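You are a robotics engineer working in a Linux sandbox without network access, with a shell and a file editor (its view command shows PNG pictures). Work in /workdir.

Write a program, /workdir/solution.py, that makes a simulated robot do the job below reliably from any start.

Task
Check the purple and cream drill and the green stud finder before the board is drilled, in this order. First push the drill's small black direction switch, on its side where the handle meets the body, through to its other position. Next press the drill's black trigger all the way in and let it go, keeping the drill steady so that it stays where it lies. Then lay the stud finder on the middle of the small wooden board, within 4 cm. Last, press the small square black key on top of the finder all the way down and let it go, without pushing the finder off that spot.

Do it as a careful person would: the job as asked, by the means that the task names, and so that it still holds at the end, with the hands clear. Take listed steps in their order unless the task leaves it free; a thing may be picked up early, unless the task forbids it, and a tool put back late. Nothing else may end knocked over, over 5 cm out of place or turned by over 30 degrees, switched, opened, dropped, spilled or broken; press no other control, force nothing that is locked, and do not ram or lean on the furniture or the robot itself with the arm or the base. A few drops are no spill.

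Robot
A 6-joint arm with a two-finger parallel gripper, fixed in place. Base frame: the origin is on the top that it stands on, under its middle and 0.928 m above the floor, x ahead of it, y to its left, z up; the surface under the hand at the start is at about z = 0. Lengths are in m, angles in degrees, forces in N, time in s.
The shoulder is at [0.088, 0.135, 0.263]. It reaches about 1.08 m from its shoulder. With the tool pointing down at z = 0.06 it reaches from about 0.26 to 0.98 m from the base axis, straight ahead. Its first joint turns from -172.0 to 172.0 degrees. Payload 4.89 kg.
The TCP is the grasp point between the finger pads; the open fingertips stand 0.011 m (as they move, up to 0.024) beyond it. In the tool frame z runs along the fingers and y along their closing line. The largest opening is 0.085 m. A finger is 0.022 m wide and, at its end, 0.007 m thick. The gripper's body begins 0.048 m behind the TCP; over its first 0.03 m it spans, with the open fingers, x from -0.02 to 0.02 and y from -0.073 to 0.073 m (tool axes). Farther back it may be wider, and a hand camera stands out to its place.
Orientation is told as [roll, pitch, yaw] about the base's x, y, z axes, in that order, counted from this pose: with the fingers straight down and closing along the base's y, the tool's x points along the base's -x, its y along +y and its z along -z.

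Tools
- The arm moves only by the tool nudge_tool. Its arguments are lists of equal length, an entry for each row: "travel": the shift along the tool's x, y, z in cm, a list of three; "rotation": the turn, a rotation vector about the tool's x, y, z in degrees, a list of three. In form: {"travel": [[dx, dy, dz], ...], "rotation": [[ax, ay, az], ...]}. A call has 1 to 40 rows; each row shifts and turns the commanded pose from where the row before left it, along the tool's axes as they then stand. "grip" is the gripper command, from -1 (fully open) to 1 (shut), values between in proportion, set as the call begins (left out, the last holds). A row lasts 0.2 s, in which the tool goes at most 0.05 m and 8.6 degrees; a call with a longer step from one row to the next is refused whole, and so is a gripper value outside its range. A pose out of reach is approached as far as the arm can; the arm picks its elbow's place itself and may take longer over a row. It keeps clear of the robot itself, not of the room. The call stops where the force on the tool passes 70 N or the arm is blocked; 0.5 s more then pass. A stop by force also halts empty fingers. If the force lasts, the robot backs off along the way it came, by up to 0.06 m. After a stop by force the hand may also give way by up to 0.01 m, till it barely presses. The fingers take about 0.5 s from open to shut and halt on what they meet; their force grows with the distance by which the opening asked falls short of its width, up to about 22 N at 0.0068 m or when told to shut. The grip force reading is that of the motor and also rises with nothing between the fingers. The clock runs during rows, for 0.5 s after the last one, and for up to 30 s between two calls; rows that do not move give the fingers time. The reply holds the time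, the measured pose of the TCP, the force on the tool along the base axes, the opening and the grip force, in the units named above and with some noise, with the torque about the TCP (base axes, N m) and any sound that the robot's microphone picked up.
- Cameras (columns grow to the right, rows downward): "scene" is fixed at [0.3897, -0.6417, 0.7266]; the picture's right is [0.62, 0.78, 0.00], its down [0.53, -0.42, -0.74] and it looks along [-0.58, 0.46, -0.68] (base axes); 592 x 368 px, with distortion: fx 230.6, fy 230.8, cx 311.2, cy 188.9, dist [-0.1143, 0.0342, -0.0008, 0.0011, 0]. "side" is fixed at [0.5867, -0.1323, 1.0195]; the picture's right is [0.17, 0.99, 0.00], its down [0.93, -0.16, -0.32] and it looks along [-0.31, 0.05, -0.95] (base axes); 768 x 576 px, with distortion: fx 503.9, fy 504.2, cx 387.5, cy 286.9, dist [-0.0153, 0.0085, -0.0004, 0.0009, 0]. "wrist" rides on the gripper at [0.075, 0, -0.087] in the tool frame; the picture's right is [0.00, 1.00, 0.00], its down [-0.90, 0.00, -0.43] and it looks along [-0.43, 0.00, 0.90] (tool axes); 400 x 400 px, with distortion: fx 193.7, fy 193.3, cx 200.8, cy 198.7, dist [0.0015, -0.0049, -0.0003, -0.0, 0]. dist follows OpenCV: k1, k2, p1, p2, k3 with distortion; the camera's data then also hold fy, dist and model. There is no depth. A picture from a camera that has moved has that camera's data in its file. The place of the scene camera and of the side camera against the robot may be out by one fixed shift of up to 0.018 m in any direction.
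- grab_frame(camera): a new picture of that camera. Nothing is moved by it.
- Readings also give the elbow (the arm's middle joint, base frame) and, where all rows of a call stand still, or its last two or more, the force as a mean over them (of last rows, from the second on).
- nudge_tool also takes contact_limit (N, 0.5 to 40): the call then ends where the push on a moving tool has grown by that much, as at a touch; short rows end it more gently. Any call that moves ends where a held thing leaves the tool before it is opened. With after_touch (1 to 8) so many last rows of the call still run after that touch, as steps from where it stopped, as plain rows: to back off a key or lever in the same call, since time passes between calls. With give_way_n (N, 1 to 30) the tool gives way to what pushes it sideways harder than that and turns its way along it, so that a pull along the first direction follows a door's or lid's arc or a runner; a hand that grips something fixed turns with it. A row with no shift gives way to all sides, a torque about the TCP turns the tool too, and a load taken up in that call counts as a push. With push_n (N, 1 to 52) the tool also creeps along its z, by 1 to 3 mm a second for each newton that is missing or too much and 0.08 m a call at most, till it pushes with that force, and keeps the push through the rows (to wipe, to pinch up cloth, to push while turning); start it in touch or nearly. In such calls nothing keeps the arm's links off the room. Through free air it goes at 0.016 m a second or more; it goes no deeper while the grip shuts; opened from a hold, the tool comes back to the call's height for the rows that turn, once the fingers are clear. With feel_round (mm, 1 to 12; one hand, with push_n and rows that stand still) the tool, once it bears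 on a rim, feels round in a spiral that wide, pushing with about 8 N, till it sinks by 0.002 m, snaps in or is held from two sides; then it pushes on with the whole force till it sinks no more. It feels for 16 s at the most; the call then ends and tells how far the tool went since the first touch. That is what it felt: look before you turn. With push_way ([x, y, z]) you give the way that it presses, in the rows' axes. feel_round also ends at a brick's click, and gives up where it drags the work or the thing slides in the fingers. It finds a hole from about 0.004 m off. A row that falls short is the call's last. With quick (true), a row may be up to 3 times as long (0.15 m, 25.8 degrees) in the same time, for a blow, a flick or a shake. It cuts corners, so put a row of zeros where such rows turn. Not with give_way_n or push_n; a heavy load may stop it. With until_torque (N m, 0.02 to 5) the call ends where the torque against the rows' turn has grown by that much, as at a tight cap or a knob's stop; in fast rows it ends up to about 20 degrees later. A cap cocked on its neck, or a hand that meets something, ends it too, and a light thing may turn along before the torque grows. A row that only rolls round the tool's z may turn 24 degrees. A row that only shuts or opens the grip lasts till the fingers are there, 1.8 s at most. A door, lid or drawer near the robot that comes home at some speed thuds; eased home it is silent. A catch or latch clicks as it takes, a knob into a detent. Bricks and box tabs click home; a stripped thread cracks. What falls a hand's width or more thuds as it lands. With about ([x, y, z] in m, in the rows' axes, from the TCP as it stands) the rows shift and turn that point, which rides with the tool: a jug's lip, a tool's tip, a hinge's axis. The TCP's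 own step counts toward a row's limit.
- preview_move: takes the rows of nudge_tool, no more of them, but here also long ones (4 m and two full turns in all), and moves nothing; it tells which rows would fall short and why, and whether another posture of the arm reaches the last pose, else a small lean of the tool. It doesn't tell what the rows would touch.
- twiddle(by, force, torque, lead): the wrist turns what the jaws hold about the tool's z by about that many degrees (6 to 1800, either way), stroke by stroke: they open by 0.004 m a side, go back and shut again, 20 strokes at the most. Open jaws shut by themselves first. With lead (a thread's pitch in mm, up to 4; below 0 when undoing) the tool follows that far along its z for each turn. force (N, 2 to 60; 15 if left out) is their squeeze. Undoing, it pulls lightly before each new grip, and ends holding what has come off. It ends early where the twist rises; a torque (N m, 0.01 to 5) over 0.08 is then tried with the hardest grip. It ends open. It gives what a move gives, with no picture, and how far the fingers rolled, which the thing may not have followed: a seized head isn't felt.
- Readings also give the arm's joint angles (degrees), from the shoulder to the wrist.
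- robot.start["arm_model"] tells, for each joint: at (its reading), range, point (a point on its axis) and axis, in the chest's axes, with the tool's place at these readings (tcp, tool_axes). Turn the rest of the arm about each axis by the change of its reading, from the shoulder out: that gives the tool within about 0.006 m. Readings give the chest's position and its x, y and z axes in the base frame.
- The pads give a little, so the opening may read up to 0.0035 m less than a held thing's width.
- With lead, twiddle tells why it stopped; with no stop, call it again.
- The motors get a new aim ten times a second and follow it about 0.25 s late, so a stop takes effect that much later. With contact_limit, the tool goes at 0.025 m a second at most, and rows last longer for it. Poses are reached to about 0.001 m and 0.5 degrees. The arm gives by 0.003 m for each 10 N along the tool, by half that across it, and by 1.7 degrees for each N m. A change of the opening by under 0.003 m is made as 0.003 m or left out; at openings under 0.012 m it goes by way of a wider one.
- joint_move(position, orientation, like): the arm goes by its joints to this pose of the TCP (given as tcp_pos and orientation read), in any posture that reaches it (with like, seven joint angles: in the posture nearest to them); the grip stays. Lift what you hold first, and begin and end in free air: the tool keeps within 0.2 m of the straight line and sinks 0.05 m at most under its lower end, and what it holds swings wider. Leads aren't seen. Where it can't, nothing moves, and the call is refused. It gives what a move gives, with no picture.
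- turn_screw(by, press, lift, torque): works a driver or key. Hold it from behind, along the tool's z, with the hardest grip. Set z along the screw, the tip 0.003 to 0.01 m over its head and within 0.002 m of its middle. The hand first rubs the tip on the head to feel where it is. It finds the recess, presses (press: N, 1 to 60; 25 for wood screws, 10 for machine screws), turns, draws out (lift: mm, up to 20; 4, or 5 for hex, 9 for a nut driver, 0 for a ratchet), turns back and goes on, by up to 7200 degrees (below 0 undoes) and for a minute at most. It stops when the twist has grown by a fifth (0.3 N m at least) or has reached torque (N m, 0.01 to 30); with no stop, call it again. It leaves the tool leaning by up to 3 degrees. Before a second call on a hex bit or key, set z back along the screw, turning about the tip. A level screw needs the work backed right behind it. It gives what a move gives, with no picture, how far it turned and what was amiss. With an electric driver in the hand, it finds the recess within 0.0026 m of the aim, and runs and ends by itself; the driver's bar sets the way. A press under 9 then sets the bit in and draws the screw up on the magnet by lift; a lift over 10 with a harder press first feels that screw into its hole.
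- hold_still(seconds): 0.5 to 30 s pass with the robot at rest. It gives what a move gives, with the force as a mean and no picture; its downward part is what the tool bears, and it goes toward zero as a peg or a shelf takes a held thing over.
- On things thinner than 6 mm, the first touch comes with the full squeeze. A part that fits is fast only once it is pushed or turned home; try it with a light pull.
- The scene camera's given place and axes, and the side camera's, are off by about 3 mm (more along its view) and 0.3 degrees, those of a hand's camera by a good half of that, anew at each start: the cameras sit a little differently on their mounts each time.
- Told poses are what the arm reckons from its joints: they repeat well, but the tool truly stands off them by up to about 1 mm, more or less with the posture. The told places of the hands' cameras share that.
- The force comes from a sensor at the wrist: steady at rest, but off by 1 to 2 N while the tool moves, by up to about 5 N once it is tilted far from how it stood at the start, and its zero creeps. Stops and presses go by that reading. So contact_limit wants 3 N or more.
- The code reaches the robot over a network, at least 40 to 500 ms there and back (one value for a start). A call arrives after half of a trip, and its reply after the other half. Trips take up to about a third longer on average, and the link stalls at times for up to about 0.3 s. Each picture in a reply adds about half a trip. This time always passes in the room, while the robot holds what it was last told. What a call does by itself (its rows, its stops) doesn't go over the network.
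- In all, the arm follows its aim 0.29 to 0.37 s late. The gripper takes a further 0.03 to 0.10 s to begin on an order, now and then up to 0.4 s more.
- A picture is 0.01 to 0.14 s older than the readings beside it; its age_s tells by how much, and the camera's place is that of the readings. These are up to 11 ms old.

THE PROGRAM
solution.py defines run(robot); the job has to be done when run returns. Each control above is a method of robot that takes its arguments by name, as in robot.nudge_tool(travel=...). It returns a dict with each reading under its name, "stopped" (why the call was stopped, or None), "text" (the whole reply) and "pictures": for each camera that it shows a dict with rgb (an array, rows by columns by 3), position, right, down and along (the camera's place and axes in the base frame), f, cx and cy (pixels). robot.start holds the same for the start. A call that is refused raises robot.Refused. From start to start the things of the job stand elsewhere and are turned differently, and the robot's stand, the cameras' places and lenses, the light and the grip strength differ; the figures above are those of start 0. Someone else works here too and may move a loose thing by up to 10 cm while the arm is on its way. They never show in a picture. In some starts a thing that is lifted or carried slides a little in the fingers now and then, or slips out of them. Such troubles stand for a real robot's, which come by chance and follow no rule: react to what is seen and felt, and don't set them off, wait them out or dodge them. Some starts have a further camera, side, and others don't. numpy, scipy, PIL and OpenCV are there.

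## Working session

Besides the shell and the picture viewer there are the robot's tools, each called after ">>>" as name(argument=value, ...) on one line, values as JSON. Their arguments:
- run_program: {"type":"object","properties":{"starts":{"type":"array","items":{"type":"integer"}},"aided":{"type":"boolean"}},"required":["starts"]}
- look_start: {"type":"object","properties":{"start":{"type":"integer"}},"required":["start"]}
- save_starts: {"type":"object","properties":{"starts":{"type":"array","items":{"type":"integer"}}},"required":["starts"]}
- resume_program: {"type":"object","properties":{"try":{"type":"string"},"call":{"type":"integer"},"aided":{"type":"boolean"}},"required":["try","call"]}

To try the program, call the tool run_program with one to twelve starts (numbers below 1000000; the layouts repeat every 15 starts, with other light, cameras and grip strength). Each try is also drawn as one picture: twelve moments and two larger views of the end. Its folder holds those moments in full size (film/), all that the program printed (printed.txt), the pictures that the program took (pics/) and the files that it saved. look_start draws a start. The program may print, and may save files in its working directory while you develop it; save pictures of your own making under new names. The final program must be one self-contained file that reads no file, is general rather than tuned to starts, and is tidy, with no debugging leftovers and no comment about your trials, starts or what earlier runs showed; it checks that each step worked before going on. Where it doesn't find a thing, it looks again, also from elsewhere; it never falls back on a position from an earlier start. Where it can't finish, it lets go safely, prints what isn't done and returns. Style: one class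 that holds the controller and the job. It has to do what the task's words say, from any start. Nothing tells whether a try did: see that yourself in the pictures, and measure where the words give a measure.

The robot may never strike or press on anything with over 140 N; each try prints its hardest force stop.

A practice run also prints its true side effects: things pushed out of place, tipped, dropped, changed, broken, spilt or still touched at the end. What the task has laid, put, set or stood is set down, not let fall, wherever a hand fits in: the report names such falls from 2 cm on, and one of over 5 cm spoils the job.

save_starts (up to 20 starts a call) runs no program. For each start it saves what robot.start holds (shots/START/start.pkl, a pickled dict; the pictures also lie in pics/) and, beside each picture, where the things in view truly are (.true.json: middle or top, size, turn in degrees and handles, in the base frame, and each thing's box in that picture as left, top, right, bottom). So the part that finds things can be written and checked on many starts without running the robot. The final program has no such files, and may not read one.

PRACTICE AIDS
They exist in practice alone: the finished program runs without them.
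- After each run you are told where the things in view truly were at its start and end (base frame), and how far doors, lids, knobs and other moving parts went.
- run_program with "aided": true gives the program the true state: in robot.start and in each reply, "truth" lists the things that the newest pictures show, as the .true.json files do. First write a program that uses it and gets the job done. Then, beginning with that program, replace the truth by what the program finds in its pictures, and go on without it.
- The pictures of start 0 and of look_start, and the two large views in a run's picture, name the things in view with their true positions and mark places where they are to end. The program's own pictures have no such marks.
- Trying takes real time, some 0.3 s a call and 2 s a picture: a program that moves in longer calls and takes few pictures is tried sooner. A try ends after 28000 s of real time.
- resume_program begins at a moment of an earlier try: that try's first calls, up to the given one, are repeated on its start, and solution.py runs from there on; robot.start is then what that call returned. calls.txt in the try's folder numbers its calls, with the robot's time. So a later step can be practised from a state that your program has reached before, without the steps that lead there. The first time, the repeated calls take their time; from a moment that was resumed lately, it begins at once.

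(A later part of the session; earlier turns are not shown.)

```bash
cd /workdir && cat build.sh && cat src/a_head.py src/b_motion.py
```

```text
cd /workdir; cat src/a_head.py src/b_motion.py src/c_vision.py src/d_job.py > core.py
if [ "$1" = final ]; then cp core.py solution.py; else cat core.py dev.py > solution.py; fi
python3 -c "import core" && wc -l core.py && awk 'length>120{print FILENAME": "FNR}' core.py
"""Check a cordless drill and a stud finder with one arm and its cameras.

Poses are 4 x 4 matrices in the base frame, lengths are in metres. Things are
found by their colour or outline, and placed exactly by fitting the edges of a
simple model of each to the wrist camera's pictures. A step that fails raises
RuntimeError; the hand then withdraws and the step begins afresh.
"""
import itertools
from collections import namedtuple

import cv2
import numpy as np
from scipy.spatial import ConvexHull
from scipy.spatial.transform import Rotation

UP = np.array([0.0, 0.0, 1.0])


def unit(vector):
    return np.asarray(vector, float) / np.linalg.norm(vector, axis=-1, keepdims=True)


def heading(angle):
    return np.stack([np.cos(angle), np.sin(angle), np.zeros_like(angle)], axis=-1)


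def pose(origin, turn=(0.0, 0.0, 0.0)):
    """The pose with this origin, turned by a rotation vector."""
    result = np.eye(4)
    result[:3, :3] = Rotation.from_rotvec(turn).as_matrix()
    result[:3, 3] = origin
    return result


def hand_pose(origin, yaw, lean):
    """The tool pointing down with its x axis at this yaw, leaning by some degrees to its camera's side."""
    return pose(origin, yaw * UP) @ pose((0, 0, 0), (0, np.radians(lean), 0)) @ np.diag([1.0, -1.0, -1.0, 1.0])


def apply(placed, points):
    return np.asarray(points, float) @ placed[:3, :3].T + placed[:3, 3]


def shifted(placed, offset):
    result = placed.copy()
    result[:3, 3] += offset
    return result


def at_height(placed, height):
    return shifted(placed, (height - placed[2, 3]) * UP)


def yaw_of(placed):
    return np.arctan2(placed[1, 0], placed[0, 0])


def levelled(placed, height):
    """The upright pose at this height with the same place and yaw."""
    return pose((placed[0, 3], placed[1, 3], height), yaw_of(placed) * UP)


def angle_between(one, other):
    """The angle in degrees between poses, or between stacks of them."""
    trace = np.sum(one[..., :3, :3] * other[..., :3, :3], axis=(-2, -1))
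    return np.degrees(np.arccos(np.clip((trace - 1) / 2, -1, 1)))


def distance_between(one, other):
    return np.linalg.norm(one[..., :3, 3] - other[..., :3, 3], axis=-1)


def alike(one, other, distance, angle):
    return (distance_between(one, other) <= distance) & (angle_between(one, other) <= angle)


def box(xs, ys, zs):
    return np.array(list(itertools.product(xs, ys, zs)), float)


def prism(xs, profile):
    return np.array([(x, y, z) for x in xs for y, z in profile])


# A convex part that is higher than its surroundings in one channel of a picture. With
# sides, only the stretches of its outline that face one of these directions count.
Part = namedtuple("Part", "corners channel sides", defaults=[None])
# A thing's parts, how freely a fit may shift and turn it along its own axes, the share
# of its edges that must show, and the corners of the space that it takes up.
Model = namedtuple("Model", "name parts give enough extent")
EDGE_STEP = {"light": 0.035, "dark": 0.2, "green": 0.035, "purple": 0.06}

# The drill rests on its back, bit up. Its origin is on the counter under the switch,
# x runs along the switch and y from the battery to the body.
DRILL_BLOCKS = np.array([
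    [(-0.037, -0.015, 0.0), (0.037, 0.07, 0.125)],  # body
    [(-0.026, -0.015, 0.125), (0.026, 0.045, 0.2)],  # chuck
    [(-0.004, -0.008, 0.2), (0.004, 0.012, 0.263)],  # bit
    [(-0.02, -0.11, 0.0), (0.02, 0.0, 0.11)],  # handle
    [(-0.04, -0.187, 0.0), (0.04, -0.093, 0.114)],  # battery
])
TRIGGER_PROFILE = [(-0.0143, 0.108), (-0.0366, 0.1048), (-0.035, 0.089), (-0.0123, 0.096)]
SIDE_PLATE_PROFILE = [(0.018, 0.098), (0.033, 0.1), (0.046, 0.021), (0.033, 0.018)]
CHARGE_LAMPS = box((-0.0158, 0.0041), (-0.1347, -0.1302), (0.108,))
DRILL = Model(
    "drill",
    [Part(prism((-0.007, 0.007), TRIGGER_PROFILE), "dark"), Part(CHARGE_LAMPS, "green")]
    + [Part(prism((side * 0.028, side * 0.0356), SIDE_PLATE_PROFILE), "purple", [(side, 0, 0)]) for side in (1, -1)],
    (0.03, 0.03, 0.0007, 0.002, 0.002, 0.2), 0.55, box((-0.04, 0.04), (-0.187, 0.07), (0.0,)))
SWITCH_END = box(np.linspace(0.023, 0.027, 4), (-0.004, 0.0), (0.084, 0.088))
SWITCH_OUT, SWITCH_IN = 0.029, 0.021
TRIGGER_WAY = unit([0.0, 0.16, -0.987])
# Fingertip poses in the drill's axes: astride its neck, and over the trigger. The hand
# leans to the battery so that it passes between the bit and the battery.
ASTRIDE_NECK = hand_pose((0.0, -0.0062, 0.0788), -np.pi / 2, 28)
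OVER_TRIGGER = hand_pose((0.0, -0.029, 0.114), -np.pi / 2, 28)

# The finder's origin is in the middle of its underside; x points to the display.
FINDER_LENGTH, FINDER_WIDTH = 0.15, 0.06
FINDER_RIM = [(-0.0742, 0.0154), (-0.0709, 0.022), (-0.064, 0.0257), (0.0643, 0.0319), (0.0718, 0.0286),
              (0.0752, 0.0214)]
FINDER = Model(
    "stud finder",
    [Part(np.array([(x, side * y, z) for x, y in FINDER_RIM for side in (1, -1) for z in (0.0045, 0.024)]), "green"),
     Part(box((0.0256, 0.0676), (-0.0215, 0.0215), (0.028,)), "dark"),
     Part(box((-0.0073, 0.0138), (-0.0085, 0.0085), (0.028, 0.0302)), "dark")],
    (0.03, 0.03, 0.004, 0.04, 0.04, 0.3), 0.7, box((-0.075, 0.075), (-0.032, 0.032), (0.0, 0.028)))
KEY_TOP = np.array([0.003, 0.0, 0.032])

# The board's origin is in the middle of its underside; x runs along its length.
BOARD_HALF, BOARD_TOP = np.array([0.09, 0.06]), 0.018
BOARD_FACE = box((-0.09, 0.09), (-0.06, 0.06), (BOARD_TOP,))
BOARD = Model("board", [Part(BOARD_FACE, "light")], (0.03, 0.03, 0.0005, 0.002, 0.002, 0.3), 0.75, BOARD_FACE)

# The open fingers and the palm as the wrist camera sees them, in the tool's axes.
HAND = Model(
    "hand",
    [Part(box((-0.0101, 0.0087), (side * 0.0426, side * 0.048), (-0.022, 0.0116)), "dark", [(0, -side, 0), (0, 0, 1)])
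     for side in (1, -1)]
    + [Part(box((0.0115,), (side * 0.009, side * 0.014), (-0.052, -0.049)), "dark", [(0, 0, 1)]) for side in (1, -1)],
    (0.003, 0.003, 0.003, 0.0003, 0.0003, 0.0003), 0.4, None)
# Balls (x, y, z, radius) that cover the fingers, the body, the cable box and the camera.
HAND_BALLS = np.array(
    [(0.0, side * y, z, radius) for side in (1, -1)
     for y, z, radius in ((0.036, 0.003, 0.012), (0.046, -0.03, 0.016), (0.052, -0.062, 0.021))]
    + [(0.0, 0.0, z, 0.044) for z in (-0.09, -0.14, -0.19, -0.24)]
    + [(-0.035, 0.0, -0.118, 0.026), (0.082, 0.0, -0.105, 0.028)])
WRIST_RADIUS = 0.042
FINGER_HALF_WIDTH = 0.011
FULL_OPENING, GRASP_OPENING, NECK_OPENING = 0.085, 0.074, 0.07

TRAVEL_HEIGHT = 0.34  # of the TCP: clear of the drill's bit
CARRY_HEIGHT = BOARD_TOP + 0.017  # of the finder's underside: low, in case it slips
SPOT_TOLERANCE = 0.032
LEANS = (0, -12, 12, -24, 24)
MOST_SETBACKS = 14


class DrillCheck:
    """The arm's controller and the job."""

    def __init__(self, robot):
        self.robot = robot
        self.take_readings(robot.start)
        pictures = robot.start["pictures"]
        self.fixed_cameras = [name for name in pictures if name != "wrist"]
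        self.mount = self.told_mount = np.linalg.inv(self.tool) @ self.camera_of(pictures["wrist"])
        self.finger_views = []

        arm = robot.start["arm_model"]
        points, axes = np.array(arm["point"]), np.array(arm["axis"])
        self.pivot = (points[0] + robot.start["chest position"]) * (1, 1, 0)
        self.arm_offset = (points[5] - points[0]) @ axes[1]
        self.hub_length = (np.array(arm["tcp"]) - points[5]) @ axes[6]
        self.wrist_lengths = abs((points[6] - points[5]) @ axes[5]), np.linalg.norm(points[5] - points[4])

        self.start_pose = self.tool
        self.places = {}  # the latest pose of each thing, by name
        self.sightings = []  # (name, pose, camera) of all that the pictures have shown
        self.bumps = []  # tool poses at which the hand met something
        self.held = None  # the finder's pose in the tool's axes while it is held
        self.at_drill = False
        self.switch_began = None  # the side on which the switch first stood out
        self.done = set()

    # ------------------------------------------------------------------ moving

    def take_readings(self, reply):
        self.tool = np.eye(4)
        self.tool[:3, :3] = Rotation.from_euler("xyz", reply["orientation"], degrees=True).as_matrix() * (-1, 1, -1)
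        self.tool[:3, 3] = reply["tcp_pos"]
        self.force = np.array(reply["force"], float)
        self.opening = reply["opening"]
        self.clicked = "click" in str(reply.get("heard"))

    @staticmethod
    def finger_tip(opening):
        """How far the fingertips stand beyond the TCP at this opening."""
        return 0.0533 * np.sqrt(1 - (opening / 0.114 - 0.086) ** 2) - 0.0291

    def tips_at(self, tips, opening, back=0.0):
        """The tool pose that has the fingertips at this pose, or some way back from it."""
        return tips @ pose((0, 0, -self.finger_tip(opening) - back))

    def nudge(self, poses, **options):
        """One call through these poses. Gives why it was stopped, if it was."""
        steps = [np.linalg.inv(one) @ other for one, other in zip([self.tool, *poses], poses)]
        reply = self.robot.nudge_tool(
            travel=[(100 * step[:3, 3]).tolist() for step in steps],
            rotation=[np.degrees(Rotation.from_matrix(step[:3, :3]).as_rotvec()).tolist() for step in steps],
            **options)
        self.take_readings(reply)
        return reply["stopped"]

    def grip(self, opening):
        self.nudge([self.tool], grip=1 - 2 * opening / FULL_OPENING)

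    def inch(self, offset):
        """Shift the tool slowly, in touch or not, and stand still for a steady force reading."""
        rows = int(np.linalg.norm(offset) / 0.004) + 1
        self.nudge([shifted(self.tool, offset * min(row / rows, 1)) for row in range(1, rows + 3)])

    def follow(self, poses, limit=None):
        """Run through these poses; with a limit, slowly and only up to a touch of that force."""
        options = {"contact_limit": limit} if limit else {}
        for first in range(0, len(poses), 40):
            force = self.force
            stopped = self.nudge(poses[first:first + 40], **options)
            if stopped:
                if np.linalg.norm(self.force - force) > 3:
                    self.bumps.append(self.tool)
                    self.inch(0.01 * unit(self.force - force))
                raise RuntimeError(f"the move was stopped: {stopped}")
        if not alike(self.tool, poses[-1], 0.012, 5):
            raise RuntimeError("the arm fell short of its goal")

    def move(self, goal, step=0.035, limit=None):
        self.follow(self.between(self.tool, goal, step), limit)

    def feel_along(self, route):
        """Follow a route, feeling the way wherever the hand is not well within the free space."""
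        outside = self.overhang(route).max(axis=1) > -0.015
        for wary, stretch in itertools.groupby(zip(outside, route), key=lambda each: each[0]):
            self.follow(np.array([each for _, each in stretch]), 8 if wary else None)

    def rise(self):
        """Come up to travel height; from the drill, first back out along the fingers."""
        if self.at_drill and self.tool[2, 3] < 0.19:
            self.move(self.tool @ pose((0, 0, (0.2 - self.tool[2, 3]) / self.tool[2, 2])))
        self.at_drill = False
        if self.tool[2, 3] < TRAVEL_HEIGHT - 0.01:
            self.move(at_height(self.tool, TRAVEL_HEIGHT))

    def travel(self, goal):
        """Go above all the things to a pose that is above them too."""
        self.rise()
        self.feel_along(self.route(goal, 0.035))

    def press(self, way, depth, firm):
        """Press a control in short steps till it stands firm, and let it go. Tells whether it clicked and did."""
        self.inch(np.zeros(3))
        rest, push, gone, clicked, at_stop = self.force, 0.0, 0.0, False, False
        while gone < depth and not at_stop:
            self.inch(0.0015 * way)
            before, push = push, (rest - self.force) @ way
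            gone += 0.0015
            clicked = clicked or self.clicked
            at_stop = push > firm and (push > before + 2 or push > 2 * firm)
        self.inch(-(gone + 0.006) * way)
        return clicked and at_stop

    # ------------------------------------------------------------------ planning

    def wrist(self, tools):
        """For a stack of tool poses: the wrist's hub, the ways of its two links, and the last joint's angle."""
        x_axes, z_axes = tools[:, :3, 0], tools[:, :3, 2]
        hubs = tools[:, :3, 3] - self.hub_length * z_axes
        x, y, _ = (hubs - self.pivot).T
        right = heading(np.arctan2(y, x) - np.arcsin(np.minimum(self.arm_offset / np.hypot(x, y), 1)) - np.pi / 2)
        back = unit(np.cross(z_axes, right))
        roll = np.arctan2(np.sum(np.cross(back, x_axes) * z_axes, axis=1), np.sum(back * x_axes, axis=1))
        return hubs, back, right, roll

    def between(self, start, goal, step):
        """Poses along the straight line to a goal, turning the way round that keeps the last joint in its range."""
        _, back, _, rolls = self.wrist(np.array([start, goal]))
        swing = np.arctan2(np.cross(*back)[2], np.dot(*back)) - (rolls[1] - rolls[0])
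        turn = swing + (yaw_of(goal) - yaw_of(start) - swing + np.pi) % (2 * np.pi) - np.pi
        first = Rotation.from_matrix(start[:3, :3])
        tilt = ((Rotation.from_rotvec(turn * UP) * first).inv() * Rotation.from_matrix(goal[:3, :3])).as_rotvec()
        rows = max(distance_between(start, goal) / step,
                   np.degrees(abs(turn) + np.linalg.norm(tilt)) / min(7.0, 3 + 130 * step))
        share = np.linspace(0, 1, int(rows) + 2)[1:, None]
        tools = start + share[:, :, None] * (goal - start)
        tools[:, :3, :3] = (Rotation.from_rotvec(share * turn * UP) * first
                            * Rotation.from_rotvec(share * tilt)).as_matrix()
        return tools

    def hand_balls(self, tools):
        """The middles and radii of the balls that cover the hand and its load, for a stack of tool poses."""
        balls = HAND_BALLS
        if self.held is not None:
            load = apply(self.held, box((-0.045, 0.0, 0.045), (0.0,), (0.014,)))
            balls = np.vstack([balls, np.column_stack([load, [0.033] * 3])])
        return np.einsum("nij,kj->nki", tools[:, :3, :3], balls[:, :3]) + tools[:, None, :3, 3], balls[:, 3]

    def overhang(self, tools):
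        """How far each ball of the hand is outside the space that is free of walls and furniture; below 0 within.

        That is the space over the convex hull of the arm's foot, the hand at the start and the things.
        """
        ground = [self.pivot + 0.15 * heading(np.arange(8) * np.pi / 4), apply(self.start_pose, HAND_BALLS[:, :3])]
        ground += [apply(self.places[model.name], model.extent)
                   for model in (DRILL, FINDER, BOARD) if model.name in self.places]
        rim = ConvexHull(np.vstack(ground)[:, :2]).equations
        middles, radii = self.hand_balls(tools)
        return (middles[..., :2] @ rim[:, :2].T + rim[:, 2]).max(axis=-1) + radii

    def drill_clearance(self, tools):
        """The least gap between the drill and the hand, its load or the arm's wrist."""
        hubs, back, right, _ = self.wrist(tools)
        corner = hubs + self.wrist_lengths[0] * back
        links = [hubs + length * back for length in np.linspace(0, self.wrist_lengths[0] + 0.01, 5)]
        links += [corner + length * right for length in np.linspace(0, self.wrist_lengths[1] + 0.02, 7)]
        middles, radii = self.hand_balls(tools)
        middles = np.concatenate([middles, np.stack(links, axis=1)], axis=1)
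        local = apply(np.linalg.inv(self.places[DRILL.name]), middles)[:, :, None]
        gaps = np.linalg.norm(local - np.clip(local, DRILL_BLOCKS[:, 0], DRILL_BLOCKS[:, 1]), axis=-1).min(axis=-1)
        return (gaps - np.append(radii, [WRIST_RADIUS] * len(links))).min(axis=1)

    def hazard(self, tools):
        """A cost for each tool pose: near the drill, in unknown space, at a joint's end, or where it bumped."""
        over = np.maximum(self.overhang(tools) + 0.04, 0) / 0.04
        cost = np.sum(over ** 2, axis=1) + 500.0 * (np.abs(self.wrist(tools)[3]) > np.radians(165))
        if DRILL.name in self.places:
            gap = self.drill_clearance(tools)
            cost += (np.maximum(0.035 - gap, 0) / 0.007) ** 2 + 2e4 * np.maximum(0.012 - gap, 0)
        for bump in self.bumps:
            cost += 15.0 * alike(tools, bump, 0.04, 18)
        return cost

    def route(self, goal, step):
        """The least hazardous of the straight way to a goal and the ways by a point beside its middle."""
        direct = self.between(self.tool, goal, step)
        routes = [direct]
        middle = (self.tool[:3, 3] + goal[:3, 3]) / 2
        asides = [reach * heading(turn) for reach in (0.04, 0.08, 0.13) for turn in np.arange(8) * np.pi / 4]
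        for aside, turned in itertools.product(asides, (self.tool, direct[len(direct) // 2], goal)):
            via = shifted(turned, middle + aside - turned[:3, 3])
            if np.hypot(via[0, 3], via[1, 3]) > 0.33:
                routes.append(np.vstack([self.between(self.tool, via, step), self.between(via, goal, step)]))
        return min(routes, key=lambda each: np.sum(self.hazard(each) + 2.0))

    def best_placing(self, held, tool):
        """The cost and the finder's pose of the best way to lay it on the board, held so and coming from there."""
        asides = [np.zeros(3)] + [reach * heading(turn) for reach in (0.01, 0.019) for turn in np.arange(8) * np.pi / 4]
        board = at_height(self.places[BOARD.name], BOARD_TOP)
        turned = [board @ pose((0, 0, 0), np.radians(yaw) * UP) for yaw in range(0, 360, 15)]
        finders = np.array([shifted(each, aside) for each in turned for aside in asides])
        tools = finders @ np.linalg.inv(held)
        roll = self.wrist(tools)[3] - self.wrist(tool[None])[3]
        costs = self.hazard(tools) + 0.5 * np.abs(roll) + (distance_between(finders, board) / 0.011) ** 2
        return costs.min(), finders[costs.argmin()]

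    def best_grasp(self):
        """The tool's pose in the finder's axes that is best both for taking it and for laying it down."""
        finder, options = self.places[FINDER.name], []
        outer = GRASP_OPENING / 2 + 0.008
        fingertips = box((-0.011, 0.011), (-outer, outer), (self.finger_tip(GRASP_OPENING),))
        for yaw, lean, slide, height in itertools.product(
                (0, np.pi), LEANS, (0, -0.012, 0.012, -0.024, 0.024), (0.005, BOARD_TOP)):
            edge = FINGER_HALF_WIDTH * abs(np.sin(np.radians(lean)))
            grasp = self.tips_at(hand_pose((slide, 0, height + edge), yaw, lean), FINDER_WIDTH)
            tips = apply(finder @ grasp, fingertips)
            on_board = np.any((self.beside_board(tips) < 0.003) & (tips[:, 2] < BOARD_TOP + 0.001))
            cost = abs(lean) / 2.5 + (slide / 0.012) ** 2 + 30 * (height > 0.01) + 60 * on_board
            options.append((cost + self.hazard((finder @ grasp)[None])[0], grasp))
        best = (np.inf, None)
        for cost, grasp in sorted(options, key=lambda each: each[0]):
            if cost < best[0]:
                total = cost + self.best_placing(np.linalg.inv(grasp), finder @ grasp)[0]
                best = min(best, (total, grasp), key=lambda each: each[0])
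        return best[1]

    def best_key_touch(self):
        """The tool's pose in the finder's axes at which the shut fingertips, or their lower edge, touch the key."""
        touches, costs = [], []
        for yaw, lean in itertools.product(np.radians(range(0, 360, 15)), LEANS):
            tips = hand_pose(KEY_TOP, yaw, lean) @ pose((-0.009 * np.sign(lean), 0, 0))
            touches.append(self.tips_at(tips, 0.0))
            costs.append(abs(lean) / 3)
        tools = self.places[FINDER.name] @ np.array(touches)
        roll = self.wrist(tools)[3] - self.wrist(self.tool[None])[3]
        return touches[np.argmin(self.hazard(tools) + 2 * np.abs(roll) + costs)]

    def beside_board(self, points):
        """How far points are outside the board's outline, seen from above; below 0 within it."""
        local = apply(np.linalg.inv(self.places[BOARD.name]), points)
        return (np.abs(local[..., :2]) - BOARD_HALF).max(axis=-1)
```

```bash
cd /workdir && cat src/c_vision.py src/d_job.py
```

```text
    # ------------------------------------------------------------------ pictures

    @staticmethod
    def camera_of(picture):
        camera = np.eye(4)
        camera[:3] = np.column_stack([picture[key] for key in ("right", "down", "along", "position")])
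        return camera

    def look(self, name="wrist"):
        return self.make_view(name, self.robot.grab_frame(camera=name)["pictures"][name])

    def make_view(self, name, picture):
        """A picture as colour channels, with its camera and the pixels that the hand leaves free."""
        rgb = cv2.GaussianBlur(picture["rgb"].astype(np.float32), (0, 0), 0.6)
        red, green, blue = np.moveaxis(np.log(rgb + 15), -1, 0)
        light = np.log(rgb.mean(axis=-1) + 15)
        lens = [[picture["f"], 0, picture["cx"]], [0, picture.get("fy", picture["f"]), picture["cy"]], [0, 0, 1]]
        view = {
            "camera": self.camera_of(picture), "free": np.ones(light.shape, np.uint8),
            "lens": np.array(lens, float), "dist": np.array(picture.get("dist", np.zeros(5)), float),
            "light": light, "dark": -light, "red": red,
            "green": np.minimum(green - 0.7 * red - 0.3 * blue, green - blue),
            "purple": np.minimum(0.5 * (red + blue) - green, red - green + 0.05),
        }
        if name != "wrist":
            return view
        if self.opening > FULL_OPENING - 0.001 and len(self.finger_views) < 4:
            self.calibrate_camera(view)
        view["camera"] = self.tool @ self.mount
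        return self.without(view, [apply(self.tool, block) for block in self.hand_blocks()])

    def calibrate_camera(self, view):
        """Learn how the wrist camera really sits from where it shows the open fingers."""
        self.finger_views.append(dict(view, camera=self.told_mount))
        placed, share = self.fit(HAND, np.eye(4), self.finger_views, 0.005)
        if share > HAND.enough:
            self.mount = shifted(self.told_mount, -placed[:3, 3])

    def hand_blocks(self):
        """Convex blocks, in the tool's axes, that cover the hand as the wrist camera sees it."""
        half, tip = self.opening / 2, self.finger_tip(self.opening)
        blocks = [box((-0.02, 0.02), (-0.03, 0.03), (-0.09, -0.052))]
        for side in (1, -1):
            pad = box((-0.011, 0.011), (side * half, side * (half + 0.008)), (tip - 0.036, tip))
            joint = box((-0.016, 0.016), (side * half, side * (half + 0.028)), (tip - 0.045, tip - 0.034))
            root = box((-0.02, 0.02), (side * 0.008, side * 0.075), (-0.075,))
            blocks += [np.vstack([pad, joint * (0.7, 0.9, 1)]), np.vstack([joint, root])]
        return blocks

    def without(self, view, blocks):
        """The view with what these convex blocks hide left out."""
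        hidden = np.zeros_like(view["free"])
        for block in blocks:
            pixels = self.project(view, block)
            pixels = np.clip(pixels[np.isfinite(pixels[:, 0])], -4000, 4000).astype(np.int32)
            if len(pixels) > 2:
                cv2.fillConvexPoly(hidden, cv2.convexHull(pixels), 1)
        return dict(view, free=view["free"] & (1 - cv2.dilate(hidden, np.ones((7, 7), np.uint8))))

    @staticmethod
    def project(view, points):
        """Pixels of points in the base frame; NaN for those far outside the camera's field."""
        local = (np.asarray(points, float) - view["camera"][:3, 3]) @ view["camera"][:3, :3]
        depth = np.where(local[..., 2] > 0.33 * np.linalg.norm(local, axis=-1), local[..., 2], np.nan)
        x, y = local[..., 0] / depth, local[..., 1] / depth
        k1, k2, p1, p2, k3 = view["dist"]
        r2 = x * x + y * y
        radial = 1 + r2 * (k1 + r2 * (k2 + r2 * k3))
        bent = np.stack([x * radial + 2 * p1 * x * y + p2 * (r2 + 2 * x * x),
                         y * radial + 2 * p2 * x * y + p1 * (r2 + 2 * y * y)], axis=-1)
        return bent * np.diag(view["lens"])[:2] + view["lens"][:2, 2]

    @staticmethod
    def to_level(view, pixels, height):
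        """Where the rays through these pixels meet a level plane; NaN where they don't."""
        rays = cv2.undistortPoints(np.asarray(pixels, float).reshape(-1, 1, 2), view["lens"], view["dist"])[:, 0]
        rays = np.column_stack([rays, np.ones(len(rays))]) @ view["camera"][:3, :3].T
        fall = np.where(rays[:, 2:] < -0.05, rays[:, 2:], np.nan)
        return view["camera"][:3, 3] + rays * (height - view["camera"][2, 3]) / fall

    @staticmethod
    def sample(image, pixels):
        """The image's values at a 2-D array of pixels; 0 outside of it."""
        pixels = np.nan_to_num(pixels, nan=-9.0).astype(np.float32)
        return cv2.remap(image, pixels[..., 0], pixels[..., 1], cv2.INTER_LINEAR)

    # ------------------------------------------------------------------ fitting models to pictures

    def outline(self, view, part, placed):
        """Points on a part's outline, in the thing's axes, and the outward normals in the picture."""
        pixels = self.project(view, apply(placed, part.corners))
        points, normals = [np.empty((0, 3))], [np.empty((0, 2))]
        if np.isfinite(pixels).all():
            ring = cv2.convexHull(pixels.astype(np.float32), returnPoints=False).ravel()
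            for i, j in zip(ring, np.roll(ring, -1)):
                along = pixels[j] - pixels[i]
                count = int(min(np.linalg.norm(along) / 3 + 0.6, 16))
                if count == 0:
                    continue
                normal = unit([along[1], -along[0]])
                normal *= np.sign(normal @ (pixels[i] - pixels.mean(axis=0)))
                if part.sides:
                    middle = (part.corners[i] + part.corners[j]) / 2
                    ends = self.project(view, apply(placed, middle + 0.001 * np.array([(0, 0, 0)] + part.sides)))
                    if not np.any(unit(ends[1:] - ends[0]) @ normal > 0.7):
                        continue
                share = (np.arange(count)[:, None] + 1) / (count + 1)
                points.append(part.corners[i] + share * (part.corners[j] - part.corners[i]))
                normals.append(np.tile(normal, (count, 1)))
        return np.vstack(points), np.vstack(normals)

    def match_edges(self, view, part, placed, reach):
        """Outline points in free view, their normals, and how many pixels out the edge lies (NaN: none)."""
        points, normals = self.outline(view, part, placed)
        if len(points) == 0:
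            return points, normals, np.empty(0)
        spots = apply(placed, points)
        distance = np.linalg.norm(spots - view["camera"][:3, 3], axis=1).mean()
        span = np.ceil(np.clip(reach * view["lens"][0, 0] / distance, 2.5, 30))
        steps = np.arange(-span - 1.5, span + 1.6, 0.5)
        lines = self.project(view, spots)[:, None] + steps[:, None] * normals[:, None]
        free = self.sample(view["free"], lines) > 0
        profile = self.sample(view[part.channel], lines)
        drop = (profile[:, :-6] + profile[:, 1:-5] - profile[:, 5:-1] - profile[:, 6:]) / 2
        drop = np.where(free[:, :-6] & free[:, 6:], drop, 0.0)
        steps = steps[3:-3]
        peak = np.zeros(drop.shape, bool)
        peak[:, 1:-1] = (drop[:, 1:-1] >= drop[:, :-2]) & (drop[:, 1:-1] > drop[:, 2:])
        peak &= drop > EDGE_STEP[part.channel]
        merit = np.where(peak, np.sqrt(np.abs(drop)) * np.exp(-0.5 * (steps / span) ** 2), 0.0)
        best = np.clip(merit.argmax(axis=1), 1, len(steps) - 2)
        before, here, after = (drop[np.arange(len(best)), best + k] for k in (-1, 0, 1))
        offsets = steps[best] + 0.25 * (after - before) / np.maximum(2 * here - before - after, 1e-6)
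        offsets[~peak.any(axis=1)] = np.nan
        middle = free.shape[1] // 2
        seen = free[:, middle - 5] & free[:, middle + 5]
        return points[seen], normals[seen], offsets[seen]

    def fit(self, model, guess, views, reach):
        """Fit a model from a guess that is within reach. Gives the pose and the share of edges found."""
        change, give = np.zeros(6), np.array(model.give)
        for narrowing in (1.0, 1.0, 0.6, 0.4, 0.2, 0.1, 0.1):
            placed = guess @ pose(change[:3], change[3:])
            varied = [placed @ pose(step[:3], step[3:]) for step in np.vstack([np.zeros(6), 1e-5 * np.eye(6)])]
            slopes, offsets = [], []
            for view, part in itertools.product(views, model.parts):
                points, normals, found = self.match_edges(view, part, placed, reach * narrowing)
                pixels = self.project(view, np.array([apply(each, points) for each in varied]))
                slopes.append(np.einsum("knc,nc->nk", pixels[1:] - pixels[0], normals) / 1e-5)
                offsets.append(found)
            slopes, offsets = np.vstack(slopes), np.concatenate(offsets)
            usable = np.isfinite(offsets + slopes.sum(axis=1))
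            slopes, offsets = slopes[usable], offsets[usable]
            if len(offsets) < 8:
                return guess, 0.0
            step = np.zeros(6)
            for _ in range(5):
                misses = offsets - slopes @ step
                weighted = slopes.T * 0.3 / (1 + (misses / max(0.6, 1.3 * np.median(np.abs(misses)))) ** 2)
                step = np.linalg.solve(weighted @ slopes + np.diag(give ** -2), weighted @ offsets - change / give ** 2)
            change += step
        placed = guess @ pose(change[:3], change[3:])
        return placed, self.agreement(model, placed, views)

    def agreement(self, model, placed, views):
        """The share of a model's edges that the pictures show where they should be; 0 if too few are in view."""
        shares, count = [], 0
        for part in model.parts:
            offsets = np.concatenate([self.match_edges(view, part, placed, 0.004)[2] for view in views])
            distance = np.linalg.norm(apply(placed, part.corners.mean(axis=0)) - views[0]["camera"][:3, 3])
            if len(offsets) >= 4:
                shares.append(np.mean(np.abs(offsets) < 1.0 + 0.0008 * views[0]["lens"][0, 0] / distance))
                count += len(offsets)
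        if count < 20 or 2 * len(shares) <= len(model.parts):
            return 0.0
        return 0.7 * np.mean(shares) + 0.3 * np.min(shares)

    # ------------------------------------------------------------------ finding things

    def patches(self, view, channel, margin, height):
        """The patches, largest first, where a channel stands out, each as points on a level plane."""
        free = view["free"] > 0
        mask = (view[channel] > np.median(view[channel][free]) + margin) & free & (view["light"] > np.log(45))
        mask = cv2.morphologyEx(mask.astype(np.uint8), cv2.MORPH_CLOSE, np.ones((3, 3), np.uint8))
        _, labels, stats, _ = cv2.connectedComponentsWithStats(mask)
        for label in 1 + np.argsort(-stats[1:, cv2.CC_STAT_AREA])[:6]:
            points = self.to_level(view, np.argwhere(labels == label)[:, ::-1], height)
            if len(points) >= 8 and np.all(np.linalg.norm(points, axis=1) < 1.2):
                yield points

    def drill_guesses(self, view):
        """Poses that join a purple patch, the body, to a green spot, the battery's lamps."""
        glow = view["green"] - cv2.morphologyEx(view["green"], cv2.MORPH_OPEN, np.ones((15, 15), np.uint8))
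        glow = cv2.GaussianBlur(glow * view["free"] * (view["light"] > np.log(70)), (0, 0), 1.5)
        pixels = np.argwhere((glow == cv2.dilate(glow, np.ones((9, 9), np.uint8))) & (glow > 0.05))
        if len(pixels) == 0:
            return
        lamps = CHARGE_LAMPS.mean(axis=0)
        spots = self.to_level(view, pixels[np.argsort(-glow[tuple(pixels.T)]), ::-1], lamps[2])
        for patch in itertools.islice(self.patches(view, "purple", 0.13, 0.055), 3):
            ways = (patch.mean(axis=0) - spots)[:, :2]
            for index in np.flatnonzero(np.abs(np.linalg.norm(ways, axis=1) - 0.165) < 0.05)[:2]:
                for skew in np.radians([0, -6, 6, -12, 12]):
                    yaw = np.arctan2(ways[index, 1], ways[index, 0]) - np.pi / 2 + skew
                    yield pose(spots[index], yaw * UP) @ pose(-lamps)

    def finder_guesses(self, view):
        """Poses that cover a green patch of about the finder's size, on the counter or on the board."""
        for level in (0.0, BOARD_TOP):
            for patch in self.patches(view, "green", 0.11, level + 0.022):
                (x, y), (length, width), angle = cv2.minAreaRect(patch[:, :2].astype(np.float32) * 1000)
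                middle = np.array([x / 1000, y / 1000, level])
                beside = self.beside_board(middle) if BOARD.name in self.places else np.inf
                if (beside > 0.02) if level else (beside < -0.02):
                    continue
                if length < width:
                    length, width, angle = width, length, angle + 90
                if 70 < length < 220 and 35 < width < 110:
                    spare = max(0.0, FINDER_LENGTH - length / 1000) / 2
                    for flip, slide in itertools.product((0, 180), (-spare, spare) if spare > 0.008 else (0,)):
                        yield pose(middle, np.radians(angle + flip) * UP) @ pose((slide, 0, 0))

    def board_guesses(self, view):
        """Poses at which a board-sized rectangle is plain within and lighter than its rim all round."""
        cell = 0.003
        height = view["camera"][2, 3] - BOARD_TOP
        middle = view["camera"][:3, 3] + view["camera"][:3, 2] * height
        marks = np.arange(-min(0.5, 0.15 + height), min(0.5, 0.15 + height), cell)
        grid = np.stack(np.broadcast_arrays(marks[None], marks[:, None], 0.0), axis=-1)
        half_x, half_y = np.rint(BOARD_HALF / cell).astype(int)
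        found = []
        for yaw in np.radians(np.arange(0, 180, 4)):
            sheet = pose((middle[0], middle[1], BOARD_TOP), yaw * UP)
            pixels = self.project(view, apply(sheet, grid))
            light = self.sample(view["light"], pixels)
            free = cv2.erode(self.sample(view["free"], pixels), np.ones((5, 5), np.uint8)).astype(np.float32)
            sides = []
            for axis, half, edge in ((1, half_x, (1, 2 * half_y - 3)), (0, half_y, (2 * half_x - 3, 1))):
                rise = cv2.blur(free * np.tanh((np.roll(light, -1, axis) - np.roll(light, 1, axis)) / 0.05), edge)
                sides += [np.roll(rise, half, axis), -np.roll(rise, -half, axis)]
            pattern = free * np.abs(light - cv2.blur(light, (9, 9)))
            pattern = cv2.blur(pattern, (2 * half_x - 10, 2 * half_y - 10))
            score = np.mean(sides, axis=0) + 0.3 * np.min(sides, axis=0) - 3 * pattern
            row, column = np.unravel_index(score.argmax(), score.shape)
            found.append((score[row, column], at_height(sheet @ pose(grid[row, column]), 0.0)))
        found.sort(key=lambda each: -each[0])
        return [placed for score, placed in found[:4] if score > 0.25]

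    def find(self, model, view):
        """A thing's best-fitting pose in a picture and its agreement, trying where it last was first."""
        if model is BOARD and FINDER.name in self.places:
            finder = self.places[FINDER.name] if self.held is None else self.tool @ self.held
            view = self.without(view, [apply(finder, FINDER.extent)])
        best = (None, 0.0)
        if model.name in self.places:
            best = self.fit(model, self.places[model.name], [view], 0.012)
        if best[1] < 0.8:
            guesses = {DRILL.name: self.drill_guesses, FINDER.name: self.finder_guesses, BOARD.name: self.board_guesses}
            for guess in guesses[model.name](view):
                best = max(best, self.fit(model, guess, [view], 0.012), key=lambda each: each[1])
        return (self.at_rest(best[0]), best[1]) if model is FINDER and best[1] else best

    @staticmethod
    def at_rest(finder):
        """The finder's pose, set flat on the counter or the board if it is nearly so."""
        for level in (0.0, BOARD_TOP):
            if alike(finder, levelled(finder, level), 0.005, 3.5):
                return levelled(finder, level)
        return finder

    def spot(self, model, view):
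        """Note what a picture shows of a thing. Tells whether it is clear, and agrees with one from elsewhere."""
        placed, share = self.find(model, view)
        if share < model.enough - 0.2:
            return False
        if share >= model.enough or model.name not in self.places:
            self.places[model.name] = placed
        self.sightings.append((model.name, placed, view["camera"]))
        return share >= model.enough and any(
            name == model.name and distance_between(placed, other) < 0.035
            and distance_between(view["camera"], camera) > 0.05 for name, other, camera in self.sightings)

    def locate(self, model):
        """Find a thing from above, looking from one place after another."""
        self.rise()
        self.grip(FULL_OPENING)
        for swing in np.radians([0, -18, 18, 0, -40, 40, -70, 70]):
            known = [self.places[model.name]] if model.name in self.places else self.places.values()
            x, y, _ = np.mean([each[:3, 3] for each in known or [self.start_pose]], axis=0)
            lean = np.clip(110 * (np.hypot(x, y) - 0.48), 0, 22)
            bearing = np.arctan2(y, x) + swing
            self.travel(hand_pose((0.38 + lean / 400) * heading(bearing) + 0.38 * UP, bearing + np.pi, lean))
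            if self.spot(model, self.look()):
                return
            for name in self.fixed_cameras:
                self.spot(model, self.look(name))
        raise LookupError(f"the {model.name} is nowhere to be seen")

    def track(self, model, view):
        """Refit a thing from nearby. The step fails if it doesn't show, or has been moved."""
        before = self.places[model.name]
        placed, share = self.find(model, view)
        if share < model.enough:
            raise RuntimeError(f"the {model.name} doesn't show where it was")
        self.places[model.name] = placed
        self.sightings.append((model.name, placed, view["camera"]))
        if not alike(placed, before, 0.02, 12):
            raise RuntimeError(f"the {model.name} has been moved")
        return placed

    # ------------------------------------------------------------------ the drill

    def face_drill(self):
        """Bring the hand to just above the drill's neck, refitting the drill on the way. Gives the last view."""
        if not self.at_drill:
            self.locate(DRILL)
            self.travel(self.places[DRILL.name] @ hand_pose((0, -0.1, TRAVEL_HEIGHT), -np.pi / 2, 0))
            drill = self.track(DRILL, self.look())
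            self.grip(NECK_OPENING)
            self.move(drill @ self.tips_at(ASTRIDE_NECK, NECK_OPENING, 0.13))
            self.at_drill = True
            self.track(DRILL, self.look())
        self.move(self.places[DRILL.name] @ self.tips_at(ASTRIDE_NECK, NECK_OPENING, 0.06), 0.02)
        view = self.look()
        self.track(DRILL, view)
        return view

    def switch_side(self, view):
        """The side of the drill, 1 or -1 along its x, on which the black switch stands out."""
        ends = [apply(self.places[DRILL.name], SWITCH_END * (side, 1, 1)) for side in (1, -1)]
        plus, minus = self.sample(view["red"], self.project(view, np.array(ends))).mean(axis=1)
        if abs(plus - minus) < 0.25:
            raise RuntimeError("the direction switch doesn't stand out clearly on either side")
        return 1 if plus < minus else -1

    def push_switch(self):
        """Straddle the drill's neck, and push the switch through with the inside of one finger."""
        side = self.switch_side(self.face_drill())
        self.switch_began = self.switch_began or side
        if side != self.switch_began:
            return
        tips = shifted(ASTRIDE_NECK, (side * 0.003, 0, 0))
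        self.move(self.places[DRILL.name] @ self.tips_at(tips, NECK_OPENING, 0.03), 0.02)
        drill = self.track(DRILL, self.look())
        self.move(drill @ self.tips_at(tips, NECK_OPENING), 0.005, limit=5)

        outward = side * drill[:3, 0]
        pad = (self.tool[:3, 3] - drill[:3, 3]) @ outward + self.opening / 2
        self.inch((SWITCH_OUT + 0.002 - pad) * outward)
        rest, pushed, clicked = self.force, 0.0, False
        while not clicked and pushed < SWITCH_OUT - SWITCH_IN + 0.0035 and (self.force - rest) @ outward < 8:
            self.inch(-0.0015 * (outward + 0.2 * UP))
            pushed, clicked = pushed + 0.0015, self.clicked
        self.inch((pushed + 0.004) * outward)
        if self.switch_side(self.face_drill()) == side:
            raise RuntimeError("the direction switch did not go through")

    def press_trigger(self):
        """Press the trigger with the shut fingertips, straight at the counter, so that the drill stays put."""
        if not self.at_drill:
            self.face_drill()
        self.grip(0.0)
        self.move(self.places[DRILL.name] @ self.tips_at(OVER_TRIGGER, 0.0, 0.02), 0.02)
        drill = self.track(DRILL, self.look())
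        self.move(drill @ self.tips_at(OVER_TRIGGER, 0.0), 0.005, limit=5)
        if not self.press(drill[:3, :3] @ TRIGGER_WAY, 0.022, 10):
            raise RuntimeError("the trigger did not go all the way in")
        view = self.face_drill()
        if self.switch_side(view) == self.switch_began:
            self.done.clear()
            raise RuntimeError("the direction switch is back in its first position")

    # ------------------------------------------------------------------ the stud finder

    def come_down(self, goal, heights):
        """Descend to a pose given in the finder's axes, looking at the finder at these heights over it."""
        for height in heights:
            tool = shifted(self.places[FINDER.name] @ goal, height * UP)
            self.move(tool, limit=None if height > 0.1 else 5)
            self.track(FINDER, self.look())

    def take_finder(self):
        """Take the finder across its width."""
        grasp = self.best_grasp()
        self.travel(at_height(self.places[FINDER.name] @ grasp, TRAVEL_HEIGHT))
        self.grip(GRASP_OPENING)
        self.come_down(grasp, (0.16, 0.07, 0.03, 0.0))
        self.grip(0.0)
        self.held = np.linalg.inv(grasp)
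        if abs(self.opening - FINDER_WIDTH) > 0.008:
            raise RuntimeError("the fingers did not close on the stud finder's sides")

    def carry_is_upset(self):
        """Look at the load and the board. Tells whether the one has slid or the other has been moved."""
        view = self.look()
        finder, share = self.fit(FINDER, self.tool @ self.held, [view], 0.012)
        if share < FINDER.enough:
            finder, share = self.fit(FINDER, finder, [view], 0.025)
        if share < FINDER.enough - 0.2 or self.opening < FINDER_WIDTH - 0.012:
            raise RuntimeError("the stud finder has slipped from its hold")
        upset = not alike(finder, self.tool @ self.held, 0.004, 3.5)
        if upset:
            self.held = np.linalg.inv(self.tool) @ finder
        before = self.places[BOARD.name]
        if distance_between(finder, before) < 0.1:
            board, share = self.find(BOARD, view)
            if share >= BOARD.enough and distance_between(board, before) < 0.12:
                self.places[BOARD.name] = board
                upset = upset or distance_between(board, before) > 0.005
        return upset

    def carry_finder(self):
        """Carry the finder, level and low, to over the board's middle; plan anew when something changes."""
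        for _ in range(8):
            self.move(levelled(self.tool @ self.held, CARRY_HEIGHT) @ np.linalg.inv(self.held), 0.01)
            goal = at_height(self.best_placing(self.held, self.tool)[1], CARRY_HEIGHT)
            route = self.route(goal @ np.linalg.inv(self.held), 0.015)
            while not self.carry_is_upset():
                if len(route) == 0:
                    return
                self.feel_along(route[:6])
                route = route[6:]
        raise RuntimeError("the stud finder doesn't stay put in the fingers")

    def set_down(self):
        """Lower the finder till it bears on what is under it, and let go of it."""
        finder = self.tool @ self.held
        if self.opening > FINDER_WIDTH / 2:
            depth = apply(finder, FINDER.extent)[:, 2].min() + 0.004
            self.nudge(self.between(self.tool, shifted(self.tool, -depth * UP), max(0.0015, depth / 35)),
                       contact_limit=4)
            finder = self.tool @ self.held
            self.grip(max(GRASP_OPENING, self.opening + 0.012))
        self.places[FINDER.name], self.held = self.at_rest(finder), None

    def finder_on_spot(self):
        """Whether the finder was last seen lying flat on the board's middle."""
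        finder, board = self.places[FINDER.name], self.places[BOARD.name]
        return alike(finder, levelled(finder, BOARD_TOP), 0.005, 4) and (
            distance_between(finder, at_height(board, BOARD_TOP)) < SPOT_TOLERANCE)

    def check_spot(self):
        """Look from straight above that the finder lies on the board's middle; if not, it is to be laid anew."""
        self.done.discard(self.lay_finder)
        self.move(at_height(self.tool, 0.22))
        view = self.look()
        self.track(FINDER, view)
        self.track(BOARD, view)
        if not self.finder_on_spot():
            raise RuntimeError("the stud finder is not on the middle of the board")
        self.done.add(self.lay_finder)

    def lay_finder(self):
        """Lay the finder on the middle of the board, unless it is there."""
        self.locate(FINDER)
        self.locate(BOARD)
        if self.finder_on_spot():
            self.travel(at_height(self.places[FINDER.name] @ self.best_key_touch(), TRAVEL_HEIGHT))
        else:
            self.take_finder()
            self.carry_finder()
            self.set_down()
        self.check_spot()

    def press_key(self):
        """Press the finder's key straight down with the shut fingertips."""
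        self.done.discard(self.lay_finder)
        touch = self.best_key_touch()
        self.grip(0.0)
        self.feel_along(self.route(at_height(self.places[FINDER.name] @ touch, self.tool[2, 3]), 0.035))
        self.come_down(touch, (0.06, 0.02))
        finder = self.places[FINDER.name]
        self.move(shifted(finder @ touch, 0.003 * UP), 0.005, limit=5)
        if not self.press(-finder[:3, 2], 0.014, 7):
            raise RuntimeError("the key did not go all the way down")
        self.check_spot()

    # ------------------------------------------------------------------ the job

    def withdraw(self):
        """Set down what is held, and take the hand up and clear."""
        try:
            if self.held is not None:
                self.set_down()
            self.rise()
        except (RuntimeError, self.robot.Refused) as trouble:
            print(f"The hand could not withdraw: {trouble}.")

    def run(self):
        steps = {
            self.push_switch: "push the drill's direction switch through",
            self.press_trigger: "press the drill's trigger",
            self.lay_finder: "lay the stud finder on the middle of the board",
            self.press_key: "press the stud finder's key",
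        }
        for name, picture in sorted(self.robot.start["pictures"].items()):
            view = self.make_view(name, picture)
            for model in (DRILL, FINDER, BOARD):
                self.spot(model, view)
        setbacks = 0
        while len(self.done) < len(steps) and setbacks < MOST_SETBACKS:
            step = next(each for each in steps if each not in self.done)
            try:
                step()
                self.done.add(step)
            except (RuntimeError, LookupError, self.robot.Refused) as trouble:
                print(f"Setback while trying to {steps[step]}: {trouble}.")
                setbacks += 7 if isinstance(trouble, LookupError) else 1
                self.withdraw()
        self.withdraw()
        left = [words for step, words in steps.items() if step not in self.done]
        print("Not done: " + "; ".join(left) + "." if left else "All four steps are done.")


def run(robot):
    DrillCheck(robot).run()
```

```bash
cd /workdir && cat dev.py lg.py; ls; ls runs
```

```text
# ---- development logging
def _wrap(name, show):
    f = getattr(DrillCheck, name)
    def g(self, *a, **k):
        r = f(self, *a, **k)
        show(self, r, *a, **k)
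        return r
    setattr(DrillCheck, name, g)
def _p(T): return 'None' if T is None else '(%.4f %.4f %.4f y%.1f t%.1f)' % (*T[:3, 3], np.degrees(yaw_of(T)), np.degrees(np.arccos(min(1, abs(T[2, 2])))))
LOG = open('log.txt', 'w', buffering=1)
def _l(*a): print(*a, file=LOG)
_tr = DrillCheck.take_readings
def _tr2(self, r):
    _tr(self, r); self._r = r
DrillCheck.take_readings = _tr2
_wrap('nudge', lambda s, r, poses, **k: _l('t%.1f' % s._r['time_s'], 'n%d' % len(poses), k, _p(s.tool), 'e%.1f' % (1000 * distance_between(s.tool, poses[-1])), 'F', s._r['force'], 'w%.4f' % s.opening, 'J7', s._r['joint angles'][-1], s._r.get('heard', ''), r or ''))
_wrap('find', lambda s, r, m, v: _l('   find', m.name, _p(r[0]), '%.2f' % r[1], 'cam z %.2f' % v['camera'][2, 3]))
_wrap('best_grasp', lambda s, r: _l('   grasp', _p(r)))
_wrap('best_key_touch', lambda s, r: _l('   touch', _p(r)))
_wrap('carry_is_upset', lambda s, r: _l('   upset', r, _p(s.tool @ s.held), 'in hand', _p(s.held)))
_wrap('calibrate_camera', lambda s, r, v: _l('   mount', np.round(s.mount[:3, 3], 4)))
_wrap('switch_side', lambda s, r, v: _l('   side', r))
_wrap('route', lambda s, r, g, st: _l('   route', len(r), 'to', _p(g), 'over %.3f' % s.overhang(r).max(), 'gap %.3f' % (s.drill_clearance(r).min() if 'drill' in s.places else 9)))
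_wd = DrillCheck.withdraw
def _wd2(self):
    import sys
    _l('WITHDRAW', sys.exc_info()[1]); _wd(self)
DrillCheck.withdraw = _wd2
import sys,glob,re
for d in sorted(glob.glob('runs/%s_*'%sys.argv[1])):
    try: L=open(d+'/log.txt').read().split('\n')
    except FileNotFoundError: continue
    print('==',d); moved=False
    for i,l in enumerate(L):
        if l.startswith('t'): moved=True
        m=re.match(r'   find (.*) \(.*\) (\d\.\d\d) cam|   find (.*) None',l)
        if (m and moved and (m[2] is None or float(m[2])<0.8)) or 'upset True' in l or (l.startswith('WITH') and 'None' not in l) or ('stopped' in l and "'contact_limit': 4" not in l) or re.search(r'thud|crack',l): print(' ',i,l[:230])
base.py
build.sh
cal.py
cal2.py
core.py
dev.py
e1.py
e2.py
e3.py
e4.py
lg.py
lib.py
old
pics
plan_test.py
runs
sheet.py
shots
solution.py
src
start0
summ.py
t1.py
t10.py
t2.py
t3.py
t4.py
t5.py
t6.py
t7.py
t8.py
t9.py
v
vis.py
002_start3
003_start3
004_start3
005_start0
005_start1
005_start2
005_start4
005_start5
005_start6
008_start1
009_start0
009_start11
009_start13
009_start3
009_start6
009_start9
```

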